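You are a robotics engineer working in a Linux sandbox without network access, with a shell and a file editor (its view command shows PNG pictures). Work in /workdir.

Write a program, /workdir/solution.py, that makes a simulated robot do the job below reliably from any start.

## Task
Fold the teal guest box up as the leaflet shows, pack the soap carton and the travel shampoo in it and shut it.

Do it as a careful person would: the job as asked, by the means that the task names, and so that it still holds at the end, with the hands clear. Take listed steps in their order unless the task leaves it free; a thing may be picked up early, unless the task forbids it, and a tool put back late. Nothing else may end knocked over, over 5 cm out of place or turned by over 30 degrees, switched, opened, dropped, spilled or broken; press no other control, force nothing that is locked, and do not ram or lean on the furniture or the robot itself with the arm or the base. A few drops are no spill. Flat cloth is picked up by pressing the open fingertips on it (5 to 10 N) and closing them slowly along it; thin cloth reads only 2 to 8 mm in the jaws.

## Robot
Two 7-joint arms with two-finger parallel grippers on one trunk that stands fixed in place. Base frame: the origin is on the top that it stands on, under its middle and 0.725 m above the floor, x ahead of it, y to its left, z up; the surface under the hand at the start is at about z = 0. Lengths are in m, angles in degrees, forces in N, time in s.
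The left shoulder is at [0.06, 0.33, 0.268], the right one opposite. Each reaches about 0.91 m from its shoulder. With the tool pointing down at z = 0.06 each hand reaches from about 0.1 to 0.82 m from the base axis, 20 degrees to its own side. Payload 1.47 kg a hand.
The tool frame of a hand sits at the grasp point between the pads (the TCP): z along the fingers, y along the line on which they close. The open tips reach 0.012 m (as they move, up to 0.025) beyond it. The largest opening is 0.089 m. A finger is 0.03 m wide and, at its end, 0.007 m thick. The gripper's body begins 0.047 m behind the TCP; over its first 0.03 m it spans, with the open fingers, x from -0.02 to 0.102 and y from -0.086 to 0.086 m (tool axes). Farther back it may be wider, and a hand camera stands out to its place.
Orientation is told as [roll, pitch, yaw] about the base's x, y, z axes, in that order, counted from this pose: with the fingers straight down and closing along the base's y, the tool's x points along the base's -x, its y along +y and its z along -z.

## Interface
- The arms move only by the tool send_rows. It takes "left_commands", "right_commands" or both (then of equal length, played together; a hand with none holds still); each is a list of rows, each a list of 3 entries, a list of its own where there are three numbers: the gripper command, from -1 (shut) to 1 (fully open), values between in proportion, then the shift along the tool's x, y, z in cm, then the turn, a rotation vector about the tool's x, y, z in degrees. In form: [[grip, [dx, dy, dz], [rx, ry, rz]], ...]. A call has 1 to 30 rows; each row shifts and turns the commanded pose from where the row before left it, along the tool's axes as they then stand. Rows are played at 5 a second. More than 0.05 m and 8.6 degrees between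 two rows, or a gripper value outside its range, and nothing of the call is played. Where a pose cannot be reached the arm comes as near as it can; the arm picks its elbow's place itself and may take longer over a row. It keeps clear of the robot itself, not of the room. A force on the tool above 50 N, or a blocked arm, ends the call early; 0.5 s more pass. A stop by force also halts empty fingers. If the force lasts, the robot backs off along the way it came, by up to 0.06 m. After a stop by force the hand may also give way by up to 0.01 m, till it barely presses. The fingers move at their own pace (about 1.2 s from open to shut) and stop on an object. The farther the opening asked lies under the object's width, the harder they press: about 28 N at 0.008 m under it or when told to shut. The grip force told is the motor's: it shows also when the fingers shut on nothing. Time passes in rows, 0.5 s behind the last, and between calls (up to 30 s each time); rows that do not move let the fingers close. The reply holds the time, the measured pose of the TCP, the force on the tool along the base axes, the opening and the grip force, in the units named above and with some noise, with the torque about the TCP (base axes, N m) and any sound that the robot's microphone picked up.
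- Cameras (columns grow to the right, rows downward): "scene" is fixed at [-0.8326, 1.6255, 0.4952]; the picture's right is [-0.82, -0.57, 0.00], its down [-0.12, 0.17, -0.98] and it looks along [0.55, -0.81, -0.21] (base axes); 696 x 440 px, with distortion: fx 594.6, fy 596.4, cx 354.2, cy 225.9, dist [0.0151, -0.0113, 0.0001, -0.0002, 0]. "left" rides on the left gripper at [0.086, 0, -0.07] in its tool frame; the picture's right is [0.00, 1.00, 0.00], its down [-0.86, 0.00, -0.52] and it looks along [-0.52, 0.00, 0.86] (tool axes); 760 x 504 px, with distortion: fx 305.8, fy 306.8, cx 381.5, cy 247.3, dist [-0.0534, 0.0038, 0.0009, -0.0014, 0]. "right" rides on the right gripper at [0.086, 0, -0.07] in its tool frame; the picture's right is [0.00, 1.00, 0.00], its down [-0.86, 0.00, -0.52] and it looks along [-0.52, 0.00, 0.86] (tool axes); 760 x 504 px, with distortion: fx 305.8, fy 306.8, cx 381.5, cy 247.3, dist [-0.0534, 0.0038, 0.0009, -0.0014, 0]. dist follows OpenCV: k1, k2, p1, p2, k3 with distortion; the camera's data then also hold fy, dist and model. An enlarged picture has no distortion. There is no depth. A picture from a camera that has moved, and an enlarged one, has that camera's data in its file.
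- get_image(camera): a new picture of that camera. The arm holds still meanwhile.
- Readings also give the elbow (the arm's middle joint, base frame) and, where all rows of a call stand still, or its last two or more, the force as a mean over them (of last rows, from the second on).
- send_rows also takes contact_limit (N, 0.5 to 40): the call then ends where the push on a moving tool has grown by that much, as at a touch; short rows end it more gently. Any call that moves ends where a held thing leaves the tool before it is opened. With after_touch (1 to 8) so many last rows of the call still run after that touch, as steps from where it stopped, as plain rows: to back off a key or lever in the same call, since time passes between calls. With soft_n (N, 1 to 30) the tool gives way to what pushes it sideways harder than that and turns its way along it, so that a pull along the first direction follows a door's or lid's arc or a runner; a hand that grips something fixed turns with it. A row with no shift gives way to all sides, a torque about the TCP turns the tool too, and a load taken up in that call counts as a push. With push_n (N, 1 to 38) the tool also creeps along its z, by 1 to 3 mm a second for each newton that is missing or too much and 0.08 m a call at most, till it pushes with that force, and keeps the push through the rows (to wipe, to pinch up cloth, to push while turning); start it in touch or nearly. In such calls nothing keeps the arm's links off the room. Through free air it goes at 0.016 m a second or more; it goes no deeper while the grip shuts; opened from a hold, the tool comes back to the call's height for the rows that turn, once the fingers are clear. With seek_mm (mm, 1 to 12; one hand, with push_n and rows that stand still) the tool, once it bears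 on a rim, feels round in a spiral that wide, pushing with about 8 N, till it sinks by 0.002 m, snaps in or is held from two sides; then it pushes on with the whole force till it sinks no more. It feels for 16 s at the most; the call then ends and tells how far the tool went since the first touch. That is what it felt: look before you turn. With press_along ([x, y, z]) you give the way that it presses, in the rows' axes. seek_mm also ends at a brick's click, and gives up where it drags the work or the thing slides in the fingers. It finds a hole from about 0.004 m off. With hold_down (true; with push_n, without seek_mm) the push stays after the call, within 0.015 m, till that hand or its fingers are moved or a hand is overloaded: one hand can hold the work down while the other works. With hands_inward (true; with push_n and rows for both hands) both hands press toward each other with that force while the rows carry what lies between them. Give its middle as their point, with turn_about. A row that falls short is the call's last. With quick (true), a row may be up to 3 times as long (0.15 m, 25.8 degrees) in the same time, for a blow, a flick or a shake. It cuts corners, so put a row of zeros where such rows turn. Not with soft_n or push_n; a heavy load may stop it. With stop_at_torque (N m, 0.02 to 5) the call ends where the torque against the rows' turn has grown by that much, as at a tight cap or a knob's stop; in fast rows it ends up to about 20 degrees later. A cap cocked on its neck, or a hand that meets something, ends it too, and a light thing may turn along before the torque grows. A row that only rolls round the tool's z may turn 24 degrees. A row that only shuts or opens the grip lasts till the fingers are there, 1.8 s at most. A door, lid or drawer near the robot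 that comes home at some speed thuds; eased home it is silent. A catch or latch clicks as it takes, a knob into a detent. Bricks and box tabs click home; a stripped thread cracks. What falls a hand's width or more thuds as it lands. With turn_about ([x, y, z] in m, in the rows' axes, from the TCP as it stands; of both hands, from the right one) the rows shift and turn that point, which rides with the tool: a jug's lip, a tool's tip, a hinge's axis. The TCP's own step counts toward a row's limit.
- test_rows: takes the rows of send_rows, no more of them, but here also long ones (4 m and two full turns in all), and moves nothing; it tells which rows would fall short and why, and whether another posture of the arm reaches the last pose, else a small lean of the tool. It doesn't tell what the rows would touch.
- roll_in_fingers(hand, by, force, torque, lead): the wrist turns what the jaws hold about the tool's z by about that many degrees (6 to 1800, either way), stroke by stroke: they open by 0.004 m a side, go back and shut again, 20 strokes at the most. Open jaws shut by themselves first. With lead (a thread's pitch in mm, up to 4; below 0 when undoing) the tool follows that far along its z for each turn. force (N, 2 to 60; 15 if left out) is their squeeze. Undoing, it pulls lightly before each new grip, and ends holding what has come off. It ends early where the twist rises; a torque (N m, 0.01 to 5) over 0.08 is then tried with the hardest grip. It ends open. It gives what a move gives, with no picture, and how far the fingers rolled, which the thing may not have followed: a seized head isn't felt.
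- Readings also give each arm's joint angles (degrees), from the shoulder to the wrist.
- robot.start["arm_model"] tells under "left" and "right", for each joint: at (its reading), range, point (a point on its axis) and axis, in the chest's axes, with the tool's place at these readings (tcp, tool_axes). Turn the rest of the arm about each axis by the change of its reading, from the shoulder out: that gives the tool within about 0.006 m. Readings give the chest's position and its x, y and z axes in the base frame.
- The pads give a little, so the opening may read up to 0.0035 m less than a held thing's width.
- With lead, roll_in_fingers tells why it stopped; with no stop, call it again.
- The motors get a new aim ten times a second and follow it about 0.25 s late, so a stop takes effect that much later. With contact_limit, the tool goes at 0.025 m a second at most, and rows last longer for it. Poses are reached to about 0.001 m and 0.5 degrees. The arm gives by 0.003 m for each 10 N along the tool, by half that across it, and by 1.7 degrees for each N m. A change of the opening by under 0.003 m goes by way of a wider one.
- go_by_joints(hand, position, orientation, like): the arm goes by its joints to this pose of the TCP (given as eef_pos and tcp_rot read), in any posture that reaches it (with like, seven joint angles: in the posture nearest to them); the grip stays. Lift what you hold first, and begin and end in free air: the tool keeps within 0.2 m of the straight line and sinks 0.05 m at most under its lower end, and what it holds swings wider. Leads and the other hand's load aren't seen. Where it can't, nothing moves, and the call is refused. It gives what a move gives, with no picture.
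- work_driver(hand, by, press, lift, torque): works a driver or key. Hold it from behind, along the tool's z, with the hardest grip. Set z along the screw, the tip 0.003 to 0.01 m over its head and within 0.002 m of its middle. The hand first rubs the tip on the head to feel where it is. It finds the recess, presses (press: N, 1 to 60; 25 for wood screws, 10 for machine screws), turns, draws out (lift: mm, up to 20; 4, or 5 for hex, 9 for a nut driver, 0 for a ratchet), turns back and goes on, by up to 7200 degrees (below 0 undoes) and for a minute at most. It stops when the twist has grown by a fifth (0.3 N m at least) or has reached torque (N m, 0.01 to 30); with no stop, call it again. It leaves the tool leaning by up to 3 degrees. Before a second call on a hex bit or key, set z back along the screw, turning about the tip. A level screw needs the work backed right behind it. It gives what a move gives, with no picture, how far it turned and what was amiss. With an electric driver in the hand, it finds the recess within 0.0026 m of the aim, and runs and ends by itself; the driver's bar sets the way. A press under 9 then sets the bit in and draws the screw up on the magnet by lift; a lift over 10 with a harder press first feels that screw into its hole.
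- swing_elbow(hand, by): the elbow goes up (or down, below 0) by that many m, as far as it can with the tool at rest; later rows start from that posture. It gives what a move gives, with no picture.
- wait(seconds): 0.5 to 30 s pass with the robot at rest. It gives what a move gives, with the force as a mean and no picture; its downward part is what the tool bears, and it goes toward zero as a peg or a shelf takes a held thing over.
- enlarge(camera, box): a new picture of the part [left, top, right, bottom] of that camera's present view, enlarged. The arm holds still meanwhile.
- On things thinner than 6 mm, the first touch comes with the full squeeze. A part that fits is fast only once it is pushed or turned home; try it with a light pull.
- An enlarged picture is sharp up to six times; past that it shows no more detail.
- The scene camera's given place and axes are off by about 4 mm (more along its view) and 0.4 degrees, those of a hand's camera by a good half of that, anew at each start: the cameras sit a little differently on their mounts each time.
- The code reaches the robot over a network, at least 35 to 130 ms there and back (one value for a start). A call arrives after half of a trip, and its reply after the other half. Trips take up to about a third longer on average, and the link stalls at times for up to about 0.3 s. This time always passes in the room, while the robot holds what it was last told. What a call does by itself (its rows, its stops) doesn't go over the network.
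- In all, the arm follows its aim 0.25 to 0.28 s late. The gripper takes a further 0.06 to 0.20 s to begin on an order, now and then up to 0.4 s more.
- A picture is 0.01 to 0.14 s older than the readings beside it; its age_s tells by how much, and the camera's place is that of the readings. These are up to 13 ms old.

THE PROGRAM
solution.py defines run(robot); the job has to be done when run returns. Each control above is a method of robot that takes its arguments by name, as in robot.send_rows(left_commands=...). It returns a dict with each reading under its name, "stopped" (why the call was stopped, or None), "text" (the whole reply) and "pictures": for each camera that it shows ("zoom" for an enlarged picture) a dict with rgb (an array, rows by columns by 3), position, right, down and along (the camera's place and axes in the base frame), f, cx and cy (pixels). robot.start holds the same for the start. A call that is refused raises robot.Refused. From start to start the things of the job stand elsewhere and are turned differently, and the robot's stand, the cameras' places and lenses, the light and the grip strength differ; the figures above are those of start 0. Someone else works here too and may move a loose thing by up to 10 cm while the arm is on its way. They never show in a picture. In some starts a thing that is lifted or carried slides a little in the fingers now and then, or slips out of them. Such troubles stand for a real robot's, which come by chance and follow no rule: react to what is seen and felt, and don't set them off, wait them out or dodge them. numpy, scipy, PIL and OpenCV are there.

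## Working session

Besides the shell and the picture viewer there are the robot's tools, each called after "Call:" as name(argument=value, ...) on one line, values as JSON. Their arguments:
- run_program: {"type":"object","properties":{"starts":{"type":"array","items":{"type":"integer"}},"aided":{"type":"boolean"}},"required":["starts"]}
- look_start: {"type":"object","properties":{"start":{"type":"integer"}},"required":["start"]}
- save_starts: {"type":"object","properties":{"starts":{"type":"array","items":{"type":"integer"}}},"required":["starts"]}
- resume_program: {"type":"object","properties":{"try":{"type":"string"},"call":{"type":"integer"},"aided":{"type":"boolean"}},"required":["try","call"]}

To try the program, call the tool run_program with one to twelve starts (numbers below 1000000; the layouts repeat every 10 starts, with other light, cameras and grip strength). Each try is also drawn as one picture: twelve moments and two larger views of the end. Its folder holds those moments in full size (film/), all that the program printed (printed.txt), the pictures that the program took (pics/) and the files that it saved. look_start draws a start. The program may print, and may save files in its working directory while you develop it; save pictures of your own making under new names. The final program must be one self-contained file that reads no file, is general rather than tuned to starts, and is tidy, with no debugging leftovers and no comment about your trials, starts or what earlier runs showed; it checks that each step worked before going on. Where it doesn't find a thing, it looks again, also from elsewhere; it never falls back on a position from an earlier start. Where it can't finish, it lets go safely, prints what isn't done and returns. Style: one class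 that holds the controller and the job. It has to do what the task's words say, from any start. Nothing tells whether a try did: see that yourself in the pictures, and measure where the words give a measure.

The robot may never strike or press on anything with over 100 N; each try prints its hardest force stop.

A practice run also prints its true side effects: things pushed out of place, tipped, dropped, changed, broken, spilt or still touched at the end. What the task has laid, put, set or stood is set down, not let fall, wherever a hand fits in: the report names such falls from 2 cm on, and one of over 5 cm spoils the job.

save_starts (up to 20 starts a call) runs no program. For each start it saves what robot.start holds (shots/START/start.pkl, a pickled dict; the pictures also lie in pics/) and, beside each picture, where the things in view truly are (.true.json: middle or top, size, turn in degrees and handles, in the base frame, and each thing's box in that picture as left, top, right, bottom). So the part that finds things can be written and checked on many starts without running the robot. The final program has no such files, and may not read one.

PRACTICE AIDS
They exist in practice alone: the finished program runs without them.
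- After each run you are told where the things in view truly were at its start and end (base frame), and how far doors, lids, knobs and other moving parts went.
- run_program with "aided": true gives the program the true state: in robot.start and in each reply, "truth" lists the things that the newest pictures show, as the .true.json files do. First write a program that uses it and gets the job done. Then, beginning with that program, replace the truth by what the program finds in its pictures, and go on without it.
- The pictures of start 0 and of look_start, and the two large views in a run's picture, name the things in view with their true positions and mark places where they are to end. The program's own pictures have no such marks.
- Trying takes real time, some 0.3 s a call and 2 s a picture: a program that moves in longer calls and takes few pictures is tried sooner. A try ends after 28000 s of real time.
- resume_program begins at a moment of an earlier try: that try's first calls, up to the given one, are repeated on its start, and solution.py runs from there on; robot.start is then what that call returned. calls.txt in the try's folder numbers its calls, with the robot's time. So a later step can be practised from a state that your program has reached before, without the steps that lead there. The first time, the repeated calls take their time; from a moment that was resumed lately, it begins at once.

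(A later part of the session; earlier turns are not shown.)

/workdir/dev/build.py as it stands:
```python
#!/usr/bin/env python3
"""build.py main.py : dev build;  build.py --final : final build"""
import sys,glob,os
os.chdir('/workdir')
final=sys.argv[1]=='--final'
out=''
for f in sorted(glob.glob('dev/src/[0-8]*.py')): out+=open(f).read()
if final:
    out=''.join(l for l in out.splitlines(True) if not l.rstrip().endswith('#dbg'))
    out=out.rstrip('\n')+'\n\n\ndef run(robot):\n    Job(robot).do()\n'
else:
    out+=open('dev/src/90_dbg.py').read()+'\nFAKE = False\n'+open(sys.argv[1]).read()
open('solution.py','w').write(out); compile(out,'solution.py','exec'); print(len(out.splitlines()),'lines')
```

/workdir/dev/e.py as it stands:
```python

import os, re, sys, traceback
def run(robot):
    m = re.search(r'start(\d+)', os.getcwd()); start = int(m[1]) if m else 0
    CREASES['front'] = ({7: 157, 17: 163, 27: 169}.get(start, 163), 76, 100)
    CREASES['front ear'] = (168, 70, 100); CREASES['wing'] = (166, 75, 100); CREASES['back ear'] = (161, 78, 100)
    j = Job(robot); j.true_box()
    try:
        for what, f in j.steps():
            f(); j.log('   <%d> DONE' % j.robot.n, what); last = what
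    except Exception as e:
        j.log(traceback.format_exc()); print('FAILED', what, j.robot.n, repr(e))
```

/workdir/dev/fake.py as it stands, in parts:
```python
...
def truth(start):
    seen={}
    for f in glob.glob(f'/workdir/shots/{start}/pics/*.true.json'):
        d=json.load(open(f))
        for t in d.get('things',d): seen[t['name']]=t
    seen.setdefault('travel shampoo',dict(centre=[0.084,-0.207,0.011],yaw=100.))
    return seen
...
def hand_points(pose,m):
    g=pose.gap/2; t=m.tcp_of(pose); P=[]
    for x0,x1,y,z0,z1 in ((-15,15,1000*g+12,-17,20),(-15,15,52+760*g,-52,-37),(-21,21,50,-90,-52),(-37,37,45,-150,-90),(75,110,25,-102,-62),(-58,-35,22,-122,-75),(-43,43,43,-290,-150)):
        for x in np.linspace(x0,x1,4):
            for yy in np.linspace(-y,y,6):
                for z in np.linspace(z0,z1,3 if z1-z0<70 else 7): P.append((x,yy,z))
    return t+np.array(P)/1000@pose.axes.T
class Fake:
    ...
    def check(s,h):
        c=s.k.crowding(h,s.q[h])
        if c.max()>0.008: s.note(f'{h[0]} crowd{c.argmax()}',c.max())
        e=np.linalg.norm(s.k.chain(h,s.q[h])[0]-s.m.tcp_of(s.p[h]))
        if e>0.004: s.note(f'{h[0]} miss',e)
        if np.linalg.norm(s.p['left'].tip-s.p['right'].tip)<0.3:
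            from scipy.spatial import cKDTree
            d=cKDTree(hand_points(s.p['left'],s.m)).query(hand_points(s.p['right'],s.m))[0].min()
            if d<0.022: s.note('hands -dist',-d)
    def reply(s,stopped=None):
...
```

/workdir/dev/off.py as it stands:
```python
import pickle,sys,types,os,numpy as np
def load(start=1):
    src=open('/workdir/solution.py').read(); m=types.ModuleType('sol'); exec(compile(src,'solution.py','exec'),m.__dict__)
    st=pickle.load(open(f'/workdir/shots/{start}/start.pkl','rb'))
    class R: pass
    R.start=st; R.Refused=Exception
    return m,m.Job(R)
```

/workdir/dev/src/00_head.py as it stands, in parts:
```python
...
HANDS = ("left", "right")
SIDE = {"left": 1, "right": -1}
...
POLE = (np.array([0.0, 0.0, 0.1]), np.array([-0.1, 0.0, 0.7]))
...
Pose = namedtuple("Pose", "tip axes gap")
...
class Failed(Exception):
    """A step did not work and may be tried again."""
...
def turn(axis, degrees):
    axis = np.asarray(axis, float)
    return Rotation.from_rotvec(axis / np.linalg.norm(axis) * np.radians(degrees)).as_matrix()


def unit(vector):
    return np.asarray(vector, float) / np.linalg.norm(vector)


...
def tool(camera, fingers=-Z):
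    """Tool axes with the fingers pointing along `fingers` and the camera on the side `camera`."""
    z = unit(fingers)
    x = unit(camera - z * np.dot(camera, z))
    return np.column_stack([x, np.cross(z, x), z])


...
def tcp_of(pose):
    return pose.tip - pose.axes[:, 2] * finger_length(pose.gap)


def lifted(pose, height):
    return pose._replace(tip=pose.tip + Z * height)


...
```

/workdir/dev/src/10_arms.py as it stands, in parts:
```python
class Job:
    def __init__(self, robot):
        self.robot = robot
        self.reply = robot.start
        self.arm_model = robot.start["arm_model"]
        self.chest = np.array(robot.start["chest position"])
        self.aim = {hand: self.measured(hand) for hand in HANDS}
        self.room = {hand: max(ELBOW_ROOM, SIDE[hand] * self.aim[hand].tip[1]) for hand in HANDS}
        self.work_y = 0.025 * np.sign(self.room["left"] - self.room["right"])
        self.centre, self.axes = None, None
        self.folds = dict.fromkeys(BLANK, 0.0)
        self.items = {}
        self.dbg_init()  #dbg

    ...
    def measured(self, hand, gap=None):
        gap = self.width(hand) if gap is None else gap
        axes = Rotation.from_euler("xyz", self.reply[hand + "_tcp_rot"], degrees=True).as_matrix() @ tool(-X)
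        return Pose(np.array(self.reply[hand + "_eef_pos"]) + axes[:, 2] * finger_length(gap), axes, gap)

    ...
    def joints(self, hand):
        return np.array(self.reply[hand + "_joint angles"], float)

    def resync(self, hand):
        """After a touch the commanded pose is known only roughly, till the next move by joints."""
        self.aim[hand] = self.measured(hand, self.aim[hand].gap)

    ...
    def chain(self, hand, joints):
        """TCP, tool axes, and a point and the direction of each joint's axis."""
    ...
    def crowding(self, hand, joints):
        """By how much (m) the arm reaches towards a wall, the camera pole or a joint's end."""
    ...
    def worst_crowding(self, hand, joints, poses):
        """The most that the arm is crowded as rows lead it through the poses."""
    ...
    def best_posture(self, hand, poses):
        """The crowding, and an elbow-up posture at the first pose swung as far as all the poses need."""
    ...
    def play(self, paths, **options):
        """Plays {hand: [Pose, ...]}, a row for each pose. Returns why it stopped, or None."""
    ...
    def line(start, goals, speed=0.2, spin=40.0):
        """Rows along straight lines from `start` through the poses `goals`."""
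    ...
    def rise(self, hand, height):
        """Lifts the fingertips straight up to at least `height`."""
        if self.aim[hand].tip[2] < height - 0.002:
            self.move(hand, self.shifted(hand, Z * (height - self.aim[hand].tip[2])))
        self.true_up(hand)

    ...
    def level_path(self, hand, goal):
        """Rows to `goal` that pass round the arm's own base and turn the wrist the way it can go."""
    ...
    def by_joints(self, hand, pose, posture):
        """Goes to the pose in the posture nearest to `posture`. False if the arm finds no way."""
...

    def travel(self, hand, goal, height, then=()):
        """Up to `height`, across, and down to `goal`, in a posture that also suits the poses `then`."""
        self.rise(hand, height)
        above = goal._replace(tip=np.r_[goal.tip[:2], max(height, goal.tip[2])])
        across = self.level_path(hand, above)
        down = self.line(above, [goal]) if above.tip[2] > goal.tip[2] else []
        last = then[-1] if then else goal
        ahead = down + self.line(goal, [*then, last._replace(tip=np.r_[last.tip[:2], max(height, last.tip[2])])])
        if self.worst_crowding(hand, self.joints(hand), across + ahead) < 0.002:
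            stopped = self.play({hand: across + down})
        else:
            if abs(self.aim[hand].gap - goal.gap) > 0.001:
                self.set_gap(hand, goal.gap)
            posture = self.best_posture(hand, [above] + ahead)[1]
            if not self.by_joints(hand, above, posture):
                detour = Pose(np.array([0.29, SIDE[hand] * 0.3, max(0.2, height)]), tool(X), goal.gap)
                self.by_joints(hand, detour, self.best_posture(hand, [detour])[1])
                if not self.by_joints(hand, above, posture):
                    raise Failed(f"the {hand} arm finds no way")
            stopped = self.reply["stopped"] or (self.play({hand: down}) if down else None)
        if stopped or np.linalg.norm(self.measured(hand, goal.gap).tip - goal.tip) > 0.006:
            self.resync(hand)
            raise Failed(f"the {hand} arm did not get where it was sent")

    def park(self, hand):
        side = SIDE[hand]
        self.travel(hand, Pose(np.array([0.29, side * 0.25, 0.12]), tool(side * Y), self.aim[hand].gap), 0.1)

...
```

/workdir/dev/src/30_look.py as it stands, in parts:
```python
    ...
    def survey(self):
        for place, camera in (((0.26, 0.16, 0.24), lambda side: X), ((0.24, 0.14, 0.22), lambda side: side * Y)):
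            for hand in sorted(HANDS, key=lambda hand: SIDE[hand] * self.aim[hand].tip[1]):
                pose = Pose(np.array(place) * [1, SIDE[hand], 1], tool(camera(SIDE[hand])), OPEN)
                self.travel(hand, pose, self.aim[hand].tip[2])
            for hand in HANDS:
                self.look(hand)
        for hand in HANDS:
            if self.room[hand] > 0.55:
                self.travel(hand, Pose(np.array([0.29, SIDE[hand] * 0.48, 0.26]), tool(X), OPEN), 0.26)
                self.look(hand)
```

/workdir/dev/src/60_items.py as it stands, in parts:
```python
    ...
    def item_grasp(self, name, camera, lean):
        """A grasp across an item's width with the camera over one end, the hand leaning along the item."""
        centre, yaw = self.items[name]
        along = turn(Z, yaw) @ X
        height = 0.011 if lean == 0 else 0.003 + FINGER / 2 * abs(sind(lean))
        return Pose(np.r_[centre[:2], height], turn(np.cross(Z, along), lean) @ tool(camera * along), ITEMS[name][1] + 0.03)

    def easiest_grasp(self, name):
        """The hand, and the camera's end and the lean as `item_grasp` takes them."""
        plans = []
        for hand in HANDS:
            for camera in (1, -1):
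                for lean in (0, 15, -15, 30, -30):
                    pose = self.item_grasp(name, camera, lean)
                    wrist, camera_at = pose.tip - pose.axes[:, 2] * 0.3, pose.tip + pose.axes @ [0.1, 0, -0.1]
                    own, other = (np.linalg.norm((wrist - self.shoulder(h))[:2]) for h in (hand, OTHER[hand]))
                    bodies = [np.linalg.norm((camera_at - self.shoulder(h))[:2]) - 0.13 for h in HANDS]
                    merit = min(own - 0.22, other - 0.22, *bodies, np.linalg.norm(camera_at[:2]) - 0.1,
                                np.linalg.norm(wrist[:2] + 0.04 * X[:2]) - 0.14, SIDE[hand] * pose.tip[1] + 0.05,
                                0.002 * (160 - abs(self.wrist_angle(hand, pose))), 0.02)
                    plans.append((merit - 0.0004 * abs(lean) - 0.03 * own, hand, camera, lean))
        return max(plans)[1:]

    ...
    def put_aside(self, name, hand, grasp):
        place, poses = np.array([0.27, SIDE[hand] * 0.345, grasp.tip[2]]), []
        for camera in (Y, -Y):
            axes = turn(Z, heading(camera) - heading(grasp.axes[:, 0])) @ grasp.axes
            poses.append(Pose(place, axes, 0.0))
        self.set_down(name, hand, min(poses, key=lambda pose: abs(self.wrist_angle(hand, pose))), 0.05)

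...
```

```bash
cd /workdir && python3 - <<'E'
def sub(f,a,b,n=1):
    p='/workdir/dev/'+(f if '.' == f[0] else 'src/'+f); s=open(p).read(); assert a in s,(f,a); open(p,'w').write(s.replace(a,b,n))
sub('10_arms.py','''        self.work_y = 0.025 * np.sign(self.room["left"] - self.room["right"])
''','''        self.work_y = 0.025 * np.sign(self.room["left"] - self.room["right"])
        for hand in HANDS:
            self.room[hand] += max(0.0, self.crowding(hand, self.joints(hand))[0])
''')
sub('30_look.py','((0.26, 0.16, 0.24), lambda side: X), ((0.24, 0.14, 0.22), lambda side: side * Y)','((0.3, 0.16, 0.24), lambda side: X), ((0.29, 0.14, 0.21), lambda side: side * Y)')
sub('30_look.py','self.room[hand] > 0.55','self.room[hand] > 0.6')
sub('60_items.py','merit = min(own - 0.22, other - 0.22,','merit = min(2 * (own - 0.205), other - 0.22,')
sub('60_items.py','[0.27, SIDE[hand] * 0.345, grasp','[0.285, SIDE[hand] * 0.345, grasp')
sub('./fake.py','''for z in np.linspace(z0,z1,3 if z1-z0<70 else 7): P.append((x,yy,z))''','''for z in np.linspace(z0,z1,3 if z1-z0<70 else 7):
                    k=min(1,y/np.hypot(x,yy)) if z1<=-90 and x0==-x1 else 1; P.append((x*k,yy*k,z))''')
sub('./fake.py','if d<0.022','if d<0.016')
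E
python3 dev/build.py dev/e.py; (python3 dev/fake.py 0 1 2 3 4 > /tmp/a.txt 2>&1 &  python3 dev/fake.py 5 6 7 8 9 > /tmp/b.txt 2>&1; wait); cat /tmp/a.txt /tmp/b.txt
```

```text
1203 lines
== 0 t= 25 49 177 244 345 451 498 563 602 calls 299
   <pick shampoo right 1 0 <carry left -0.011599999999999989 22 <carry left 0.0088 4 <pick soap left -1 0 <pick shampoo right 1 0 drags 1
     travel<survey r crowd0 0.013
     lever<fold_flap<raise_a_handle hands -dist -0.012
     fold_flap<raise_a_handle<crease_front_wall hands -dist -0.002
     travel<park<make_room r dip 0.015
     travel<hold_down<fold_flap hands -dist -0.015
     sweep_front_ear<crease_front_ears hands -dist -0.013
     fold_flap<crease_side_flaps hands -dist -0.016
     lift_side<set_up_walls hands -dist -0.001
     travel<set_down<pack_one r crowd0 0.025
     rise<travel<overview r crowd0 0.029
     set_gap<travel<overview r crowd0 0.029
     travel<overview<crease_lid_flaps r crowd0 0.030
     travel<take_lid<crease_lid_flaps r crowd0 0.047
     take_lid<crease_lid_flaps r crowd0 0.026
     travel<sweep_wing<crease_lid_flaps r crowd0 0.019
     travel<park<shut_lid hands -dist -0.013
== 1 t= 21 38 99 165 298 403 450 521 560 calls 285
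   <pick soap right -1 0 <carry left 0.0085 5 <pick soap right 1 0 <pick shampoo left 1 0 drags 1
     travel<survey r crowd0 0.013
     travel<drag<raise_a_handle r crowd0 0.013
     rise<drag<raise_a_handle r crowd0 0.026
     set_gap<travel<fold_flap r crowd0 0.032
     travel<fold_flap<raise_a_handle r crowd0 0.013
     travel<hold_down<fold_flap hands -dist -0.002
     travel<park<make_room r crowd0 0.035
     sweep_front_ear<crease_front_ears hands -dist -0.013
     fold_flap<crease_side_flaps hands -dist -0.016
     travel<pinch<raise_back l dip 0.067
     lift_side<set_up_walls hands -dist -0.001
     travel<set_down<pack_one r crowd0 0.024
     travel<take_lid<crease_lid_flaps r crowd0 0.047
     take_lid<crease_lid_flaps r crowd0 0.026
     travel<sweep_wing<crease_lid_flaps r crowd0 0.019
     travel<park<shut_lid hands -dist -0.013
== 2 t= 21 42 85 158 291 396 456 527 566 calls 288
   <pick soap right -1 -15 <carry left 0.0085 5 <pick soap right 1 0 <pick shampoo left 1 15 <pick shampoo left 1 0 drags 0
     travel<survey r crowd0 0.014
     travel<hold_down<fold_flap r crowd0 0.022
     travel<hold_down<fold_flap hands -dist -0.010
     fold_flap<raise_a_handle<crease_front_wall hands -dist -0.016
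     travel<park<make_room r crowd0 0.044
     sweep_front_ear<crease_front_ears hands -dist -0.013
     rise<sweep_front_ear<crease_front_ears r crowd0 0.013
     rise<travel<hold_down r crowd0 0.017
     fold_flap<crease_side_flaps hands -dist -0.016
     travel<pinch<raise_back l dip 0.074
     lift_side<set_up_walls hands -dist -0.001
     travel<set_down<pack_one r crowd0 0.023
     travel<pick<pack_one l crowd8 0.014
     pick<pack_one<pack l crowd8 0.014
     set_gap<pick<pack_one l crowd8 0.014
     rise<pick<pack_one l crowd8 0.013
     travel<take_lid<crease_lid_flaps r crowd0 0.047
     take_lid<crease_lid_flaps r crowd0 0.026
     travel<sweep_wing<crease_lid_flaps r crowd0 0.018
     travel<park<shut_lid hands -dist -0.013
== 3 t= 26 45 153 220 323 431 489 560 599 calls 303
   <pick soap left -1 -15 <carry left -0.011300000000000004 21 <carry left 0.0088 4 <pick soap left 1 0 <pick shampoo right 1 -15 <pick shampoo right 1 0 drags 0
     travel<pick<clear_place l crowd3 0.017
     travel<pick<clear_place l crowd0 0.068
     pick<clear_place l crowd0 0.054
     pick<clear_place l crowd1 0.037
     set_gap<pick<clear_place l crowd1 0.017
     rise<pick<clear_place l crowd1 0.030
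     rise<pick<clear_place l crowd0 0.040
     travel<set_down<put_aside l crowd0 0.020
     lever<fold_flap<raise_a_handle hands -dist -0.013
     fold_flap<raise_a_handle<crease_front_wall hands -dist -0.001
     travel<park<make_room l crowd0 0.035
     travel<park<make_room l dip 0.014
     travel<sweep_front_ear<crease_front_ears l crowd0 0.014
     sweep_front_ear<crease_front_ears hands -dist -0.013
     rise<sweep_front_ear<crease_front_ears l crowd0 0.013
     rise<travel<pinch l crowd0 0.017
     fold_flap<crease_side_flaps hands -dist -0.016
     travel<fold_flap<crease_side_flaps r dip 0.054
     lift_side<set_up_walls hands -dist -0.001
     travel<set_down<pack_one l crowd0 0.023
     travel<take_lid<crease_lid_flaps l crowd0 0.047
     take_lid<crease_lid_flaps l crowd0 0.026
     travel<sweep_wing<crease_lid_flaps l crowd0 0.019
     travel<park<shut_lid hands -dist -0.013
== 4 t= 24 44 84 154 287 392 448 517 556 calls 284
   <pick shampoo right 1 15 <carry left 0.007000000000000001 10 <pick soap left -1 -15 <pick soap left 1 0 <pick shampoo right 1 0 drags 0
     travel<survey r crowd0 0.015
     travel<pick<clear_place r crowd3 0.059
     travel<pick<clear_place r crowd2 0.128
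     pick<clear_place r crowd2 0.118
     set_gap<pick<clear_place r crowd2 0.111
     rise<pick<clear_place r crowd2 0.116
     travel<set_down<put_aside r crowd2 0.126
     sweep_front_ear<crease_front_ears hands -dist -0.013
     rise<sweep_front_ear<crease_front_ears r crowd0 0.013
     rise<travel<hold_down r crowd0 0.017
     travel<hold_down<fold_flap r crowd0 0.015
     fold_flap<crease_side_flaps hands -dist -0.016
     lift_side<set_up_walls hands -dist -0.001
     travel<set_down<pack_one r crowd0 0.025
     rise<travel<overview r crowd0 0.029
     set_gap<travel<overview r crowd0 0.029
     travel<overview<crease_lid_flaps r crowd0 0.030
     travel<take_lid<crease_lid_flaps r crowd0 0.047
     take_lid<crease_lid_flaps r crowd0 0.026
     travel<sweep_wing<crease_lid_flaps r crowd0 0.019
     travel<park<shut_lid hands -dist -0.013
== 5 t= 22 41 148 216 318 425 469 538 577 calls 293
   <pick shampoo left -1 -15 <carry left -0.011300000000000004 21 <carry left 0.0088 4 <pick soap right 1 0 <pick shampoo left 1 0 drags 0
     travel<survey l crowd0 0.020
     travel<pick<clear_place l crowd3 0.026
     travel<pick<clear_place l crowd0 0.061
     pick<clear_place l crowd0 0.048
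     pick<clear_place l crowd1 0.031
     set_gap<pick<clear_place l crowd3 0.012
     rise<pick<clear_place l crowd1 0.025
     rise<pick<clear_place l crowd0 0.034
     travel<set_down<put_aside l crowd0 0.015
     travel<fold_flap<raise_a_handle l crowd0 0.020
     fold_flap<raise_a_handle<crease_front_wall hands -dist -0.008
     travel<park<make_room l dip 0.014
     sweep_front_ear<crease_front_ears hands -dist -0.013
     fold_flap<crease_side_flaps hands -dist -0.016
     lift_side<set_up_walls hands -dist -0.001
     travel<set_down<pack_one l crowd0 0.025
     rise<travel<overview l crowd0 0.029
     set_gap<travel<overview l crowd0 0.029
     travel<overview<crease_lid_flaps l crowd0 0.030
     travel<take_lid<crease_lid_flaps l crowd0 0.047
     take_lid<crease_lid_flaps l crowd0 0.026
     travel<sweep_wing<crease_lid_flaps l crowd0 0.019
     travel<park<shut_lid hands -dist -0.013
== 6 t= 26 42 85 156 287 394 454 522 561 calls 286
   <pick soap left 1 30 <carry left 0.007600000000000001 8 <pick soap left 1 0 <pick shampoo right -1 -15 <pick shampoo right 1 0 drags 0
     travel<pick<clear_place l crowd8 0.014
     pick<clear_place l crowd8 0.014
     set_gap<pick<clear_place l crowd8 0.013
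     fold_flap<raise_a_handle<crease_front_wall hands -dist -0.015
     let_go<carry<bring_to hands -dist -0.007
     rise<travel<park hands -dist -0.007
     travel<park<make_room hands -dist -0.015
     sweep_front_ear<crease_front_ears hands -dist -0.013
     fold_flap<crease_side_flaps hands -dist -0.016
     travel<park<make_room l dip 0.041
     lift_side<set_up_walls hands -dist -0.001
     travel<set_down<pack_one l crowd0 0.023
     travel<park<make_room l crowd0 0.035
     travel<take_lid<crease_lid_flaps l crowd0 0.047
     take_lid<crease_lid_flaps l crowd0 0.026
     travel<sweep_wing<crease_lid_flaps l crowd0 0.019
     travel<park<shut_lid hands -dist -0.013
== 7 t= 19 40 81 147 279 384 443 511 556 calls 274
   <pick soap right 1 30 <carry left 0.0088 4 <pick soap right 1 0 <pick shampoo left 1 -15 <pick shampoo left 1 0 drags 0
     travel<hold_down<fold_flap hands -dist -0.003
     travel<park<make_room hands -dist -0.008
     travel<pinch<carry l dip 0.014
     sweep_front_ear<crease_front_ears hands -dist -0.013
     fold_flap<crease_side_flaps hands -dist -0.016
     lift_side<set_up_walls hands -dist -0.001
     travel<shut_lid hands -dist -0.002
     travel<park<shut_lid hands -dist -0.010
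== 8 t= 21 40 149 217 319 427 488 557 596 calls 302
   <pick soap left 1 15 <carry left -0.011300000000000046 21 <carry left 0.0088 4 <pick soap left 1 0 <pick shampoo right 1 30 <pick shampoo right 1 0 drags 0
     travel<survey l crowd0 0.020
     travel<fold_flap<raise_a_handle l crowd0 0.037
     lever<fold_flap<raise_a_handle hands -dist -0.012
     fold_flap<raise_a_handle<crease_front_wall hands -dist -0.002
     travel<park<make_room l dip 0.014
     sweep_front_ear<crease_front_ears hands -dist -0.013
     fold_flap<crease_side_flaps hands -dist -0.016
     lift_side<set_up_walls hands -dist -0.001
     travel<set_down<pack_one l crowd0 0.023
     travel<pick<pack_one r crowd8 0.014
     pick<pack_one<pack r crowd8 0.014
     set_gap<pick<pack_one r crowd8 0.013
     travel<park<make_room l crowd0 0.035
     travel<take_lid<crease_lid_flaps l crowd0 0.047
     take_lid<crease_lid_flaps l crowd0 0.026
     travel<sweep_wing<crease_lid_flaps l crowd0 0.019
     travel<park<shut_lid hands -dist -0.013
== 9 t= 23 23 100 167 300 405 457 528 567 calls 281
   <carry left 0.0082 6 <pick soap right 1 0 <pick shampoo left 1 0 drags 2
     travel<survey r crowd0 0.013
     travel<drag<raise_a_handle hands -dist -0.001
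     travel<drag<raise_a_handle r miss 0.022
     drag<raise_a_handle<crease_front_wall r miss 0.051
     drag<raise_a_handle<crease_front_wall hands -dist -0.001
     touch_down<drag<raise_a_handle r miss 0.019
     touch_down<drag<raise_a_handle hands -dist -0.004
     touch_down<drag<raise_a_handle r crowd11 0.032
     drag<raise_a_handle<crease_front_wall r crowd11 0.027
     drag<raise_a_handle<crease_front_wall r crowd12 0.119
     rise<drag<raise_a_handle r crowd12 0.119
     rise<drag<raise_a_handle hands -dist -0.001
     travel<park<make_room r crowd12 0.047
     travel<park<make_room hands -dist -0.003
     travel<park<make_room r dip 0.080
     travel<park<make_room r crowd5 0.093
     travel<park<make_room r crowd3 0.082
     travel<fold_flap<raise_a_handle r crowd0 0.028
     fold_flap<raise_a_handle<crease_front_wall hands -dist -0.012
     travel<park<make_room r crowd0 0.035
     sweep_front_ear<crease_front_ears hands -dist -0.013
     fold_flap<crease_side_flaps hands -dist -0.016
     lift_side<set_up_walls hands -dist -0.001
     travel<pick<pack_one r crowd3 0.069
     travel<pick<pack_one r crowd2 0.136
     pick<pack_one<pack r crowd2 0.065
     pick<pack_one<pack r crowd10 0.056
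     pick<pack_one<pack r crowd0 0.086
     set_gap<pick<pack_one r crowd0 0.081
     rise<pick<pack_one r crowd10 0.069
     rise<travel<set_down r crowd10 0.059
     travel<set_down<pack_one r crowd2 0.133
     travel<set_down<pack_one r crowd0 0.118
     travel<take_lid<crease_lid_flaps r crowd0 0.047
     take_lid<crease_lid_flaps r crowd0 0.026
     travel<sweep_wing<crease_lid_flaps r crowd0 0.019
     travel<park<shut_lid hands -dist -0.013
```

```bash
cd /workdir && python3 - <<'E'
def sub(f,a,b,n=1):
    p='/workdir/dev/'+(f if '.' == f[0] else 'src/'+f); s=open(p).read(); assert a in s,(f,a); open(p,'w').write(s.replace(a,b,n))
p='/workdir/dev/src/10_arms.py'; s=open(p).read()
a=s.index('    def travel('); b=s.index('    def park(')
s=s[:a]+'''    def joint_route(self, hand, across, posture):
        """Stations on the rows `across`, with postures, between which the arm neither sags nor swings out."""
        routes, now = [], self.joints(hand)
        allowed = max(0.0, *(self.crowding(hand, joints).max() for joints in (now, posture)))
        for count in (1, 2, 3, 4):
            stations = [across[max(len(across) * (k + 1) // count - 1, 0)] for k in range(count)]
            postures = [self.best_posture(hand, [station])[1] for station in stations[:-1]] + [posture]
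            passed = [first + share * (second - first) for first, second in zip([now] + postures, postures)
                      for share in (0.25, 0.5, 0.75, 1.0)]
            lowest = min(self.chain(hand, joints)[0][2] for joints in passed)
            sag = min(tcp_of(self.aim[hand])[2], tcp_of(across[-1])[2]) - lowest
            trouble = max(sag - 0.008, max(self.crowding(hand, joints).max() for joints in passed) - allowed - 0.006)
            routes.append((max(trouble, 0.0) + 0.002 * count, list(zip(stations, postures))))
            if trouble < 0:
                break
        return min(routes, key=lambda route: route[0])[1]

    def travel(self, hand, goal, height, then=()):
        """Up to `height`, across, and down to `goal`, in a posture that also suits the poses `then`."""
        self.rise(hand, height)
        above = goal._replace(tip=np.r_[goal.tip[:2], max(height, goal.tip[2])])
        across = self.level_path(hand, above)
        down = self.line(above, [goal]) if above.tip[2] > goal.tip[2] else []
        last = then[-1] if then else goal
        ahead = down + self.line(goal, [*then, last._replace(tip=np.r_[last.tip[:2], max(height, last.tip[2])])])
        if self.worst_crowding(hand, self.joints(hand), across + ahead) < 0.002:
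            stopped = self.play({hand: across + down})
        else:
            if abs(self.aim[hand].gap - goal.gap) > 0.001:
                self.play({hand: self.line(self.aim[hand], [self.aim[hand]._replace(gap=goal.gap)])})
            posture = self.best_posture(hand, [above] + ahead)[1]
            arrived = [self.by_joints(hand, *station) for station in self.joint_route(hand, across, posture)][-1]
            if not arrived:
                detour = Pose(np.array([0.29, SIDE[hand] * 0.3, max(0.2, height)]), tool(X), goal.gap)
                self.by_joints(hand, detour, self.best_posture(hand, [detour])[1])
                if not self.by_joints(hand, above, posture):
                    raise Failed(f"the {hand} arm finds no way")
            stopped = self.reply["stopped"] or (self.play({hand: down}) if down else None)
        if stopped or np.linalg.norm(self.measured(hand, goal.gap).tip - goal.tip) > 0.006:
            self.resync(hand)
            raise Failed(f"the {hand} arm did not get where it was sent")

'''+s[b:]
open(p,'w').write(s)
E
python3 dev/build.py dev/e.py; grep "drag" /tmp/fake9/log.txt | cut -c1-150 | head -20
cat > /tmp/t3.py <<'E'
import sys; sys.path.insert(0,'/workdir/dev')
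import off,fake,numpy as np
for s,name in ((3,'soap carton'),(5,'travel shampoo'),(4,'travel shampoo'),(9,'soap carton'),(2,'soap carton'),(6,'soap carton'),(6,'travel shampoo'),(0,'travel shampoo')):
    m,j=off.load(s); t=fake.truth(s)[name]; j.items['soap']=(np.array(t['centre']),t['yaw']); out=[]
    for h in m.HANDS:
        if m.SIDE[h]*t['centre'][1]<-0.3: continue
        for cam in (1,-1):
            for lean in (0,15,-15,30,-30,42,-42):
              for roll in (0,10,-10):
                g=j.item_grasp('soap',cam,lean); g=g._replace(axes=m.turn(m.turn(m.Z,t['yaw'])@m.X,roll)@g.axes)
                c,q=j.best_posture(h,[m.lifted(g,0.06),m.lifted(g,0.03),g])
                P=fake.hand_points(g,m); db=min(np.hypot(P[:,0]-0.06,P[:,1]-y).min() for y in(.33,-.33))-0.063
                al=m.unit(m.POLE[1]-m.POLE[0]); d=P-m.POLE[0]; dp=np.linalg.norm(d-np.outer(d@al,al),axis=1).min()-0.04
                out.append((round(max(c,0.01-db,0.01-dp),3),h,cam,lean,roll,round(c,3),int(j.crowding(h,q).argmax()),round(db,3),round(dp,3)))
    out.sort(); print(s,name,t['centre'],t['yaw'],j.room)
    for o in [o for o in out if o[4]==0][:3]+[o for o in out if o[4]][:2]: print('   ',*o)
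E
python3 /tmp/t3.py
```

```text
1221 lines
[10 30s] travel<drag<raise_a_handle r p=[0.288 0.372 0.102] b=[140.  -10.  101.9] e=[ 0. -0.  0.]/0 F=[0. 0. 0.] w=89.0 j=[-76 145 112] 
[11 32s] drag<raise_a_handle<repeat r p=[0.288 0.372 0.012] b=[140.  -10.   11.9] e=[ 0. -0.  0.]/0 F=[0. 0. 0.] w=89.0 j=[-68 169 111] 
[12 33s] touch_down<drag<raise_a_handle r p=[ 0.288  0.372 -0.003] b=[140. -10.  -3.] e=[ 0. -0.  0.]/0 F=[0. 0. 0.] w=89.0 j=[-89 185 117] 
[13 40s] drag<raise_a_handle<repeat r p=[ 0.252  0.231 -0.008] b=[ -0.7 -45.   -8. ] e=[ 0. -0.  0.]/0 F=[0. 0. 0.] w=89.0 j=[-122  184  115] 
[14 42s] drag<raise_a_handle<repeat r p=[ 0.246  0.207 -0.008] b=[-25. -51.  -8.] e=[ 0. -0.  0.]/0 F=[0. 0. 0.] w=89.0 j=[-127  184  115] 
[15 43s] rise<drag<raise_a_handle r p=[0.246 0.207 0.14 ] b=[ 87.2 -23.1 140. ] e=[ 0. -0.  0.]/0 F=[0. 0. 0.] w=89.0 j=[-107  184  114] 
[17 51s] travel<drag<raise_a_handle l p=[0.171 0.126 0.102] b=[-20.    5.  101.9] e=[0. 0. 0.]/0 F=[0. 0. 0.] w=89.0 j=[-42  12  99] 
[18 52s] drag<raise_a_handle<repeat l p=[0.171 0.126 0.012] b=[-20.    5.   11.9] e=[0. 0. 0.]/0 F=[0. 0. 0.] w=89.0 j=[-18  15  98] 
[19 54s] touch_down<drag<raise_a_handle l p=[ 0.171  0.126 -0.003] b=[-20.   5.  -3.] e=[0. 0. 0.]/0 F=[0. 0. 0.] w=89.0 j=[-12  16  99] 
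[20 58s] drag<raise_a_handle<repeat l p=[ 0.156  0.052 -0.008] b=[-91.8 -16.5  -8. ] e=[0. 0. 0.]/0 F=[0. 0. 0.] w=89.0 j=[  0  23 116] 
[21 59s] rise<drag<raise_a_handle l p=[0.156 0.052 0.14 ] b=[-43.   -1.9 140. ] e=[0. 0. 0.]/0 F=[0. 0. 0.] w=89.0 j=[-32  21 105] 
3 soap carton [0.096, 0.171, 0.012] 100.0 {'left': 0.425, 'right': np.float64(0.7302)}
    -0.029 left -1 -42 0 -0.029 1 0.085 0.044
    -0.021 right -1 -15 0 -0.021 15 0.067 0.054
    -0.02 right -1 -42 0 -0.02 7 0.085 0.044
    -0.046 right -1 -15 10 -0.046 7 0.067 0.063
    -0.037 right 1 -42 10 -0.037 7 0.07 0.066
5 travel shampoo [0.109, 0.173, 0.011] 95.0 {'left': 0.425, 'right': np.float64(0.7304)}
    -0.029 left -1 -42 0 -0.029 1 0.083 0.045
    -0.029 right -1 -42 0 -0.029 7 0.083 0.045
    -0.026 right 1 -42 0 -0.026 7 0.068 0.052
    -0.051 right -1 -15 10 -0.051 15 0.069 0.065
    -0.04 right 1 -42 10 -0.04 7 0.072 0.071
4 travel shampoo [0.084, -0.207, 0.011] 100.0 {'left': np.float64(0.7258), 'right': 0.425}
    -0.011 left 1 30 0 -0.07 7 0.039 0.021
    -0.007 left 1 15 0 -0.007 15 0.024 0.044
    0.01 left -1 30 0 -0.07 7 0.0 0.021
    -0.011 left -1 42 10 -0.011 7 0.034 0.024
    -0.011 left 1 15 -10 -0.023 7 0.021 0.042
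9 soap carton [0.031, -0.117, 0.012] -87.0 {'left': np.float64(0.7101), 'right': 0.425}
    -0.007 left 1 0 0 -0.007 7 0.041 0.021
    -0.005 left 1 15 0 -0.021 6 0.015 0.046
    0.018 left -1 15 0 -0.008 15 0.032 -0.008
    -0.008 left 1 0 -10 -0.008 7 0.041 0.023
    -0.005 left 1 15 -10 -0.024 6 0.015 0.049
2 soap carton [0.165, -0.169, 0.012] -92.0 {'left': np.float64(0.7305), 'right': 0.425}
    -0.055 left -1 -42 0 -0.055 7 0.094 0.09
    -0.04 right -1 -42 0 -0.04 1 0.094 0.09
    -0.037 left -1 -30 0 -0.037 7 0.093 0.094
    -0.079 left -1 -42 -10 -0.082 12 0.095 0.089
    -0.076 left 1 -42 -10 -0.076 12 0.095 0.1
6 soap carton [0.174, 0.212, 0.012] 38.0 {'left': 0.425, 'right': np.float64(0.7302)}
    -0.017 right -1 42 0 -0.038 15 0.027 0.201
    -0.017 right 1 42 0 -0.071 5 0.027 0.201
    -0.012 right -1 30 0 -0.036 15 0.022 0.176
    -0.026 right 1 42 10 -0.086 5 0.036 0.2
    -0.022 right 1 30 10 -0.085 5 0.032 0.198
6 travel shampoo [0.064, -0.527, 0.011] 125.0 {'left': 0.425, 'right': np.float64(0.7302)}
    -0.057 right -1 -42 0 -0.057 12 0.097 0.452
    -0.037 right -1 -30 0 -0.037 12 0.096 0.451
    -0.011 right -1 -15 0 -0.011 12 0.095 0.45
    -0.062 right -1 -42 -10 -0.062 12 0.097 0.453
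    -0.053 right -1 -42 10 -0.053 12 0.096 0.452
0 travel shampoo [0.196, -0.111, 0.011] 179.0 {'left': np.float64(0.7306), 'right': 0.425}
    -0.126 left -1 -42 0 -0.139 12 0.142 0.136
    -0.123 left -1 -30 0 -0.123 12 0.137 0.135
    -0.106 left -1 -15 0 -0.106 12 0.127 0.133
    -0.128 left -1 -42 -10 -0.135 5 0.14 0.138
    -0.125 left -1 -42 10 -0.125 12 0.144 0.135
```

```bash
cd /workdir; ls; ls dev dev/src; wc -l dev/src/*.py
```

```text
dev
pics
runs
shots
solution.py
start0
dev:
base.py
build.py
cam.py
e.py
fake.py
kin.py
lg.sh
lib.py
mk.sh
off.py
src
src_033

dev/src:
00_head.py
10_arms.py
20_card.py
30_look.py
40_flat.py
50_walls.py
60_items.py
70_lid.py
80_job.py
90_dbg.py
  141 dev/src/00_head.py
  299 dev/src/10_arms.py
   51 dev/src/20_card.py
   36 dev/src/30_look.py
  275 dev/src/40_flat.py
   87 dev/src/50_walls.py
   91 dev/src/60_items.py
  108 dev/src/70_lid.py
   32 dev/src/80_job.py
   87 dev/src/90_dbg.py
 1207 total
```

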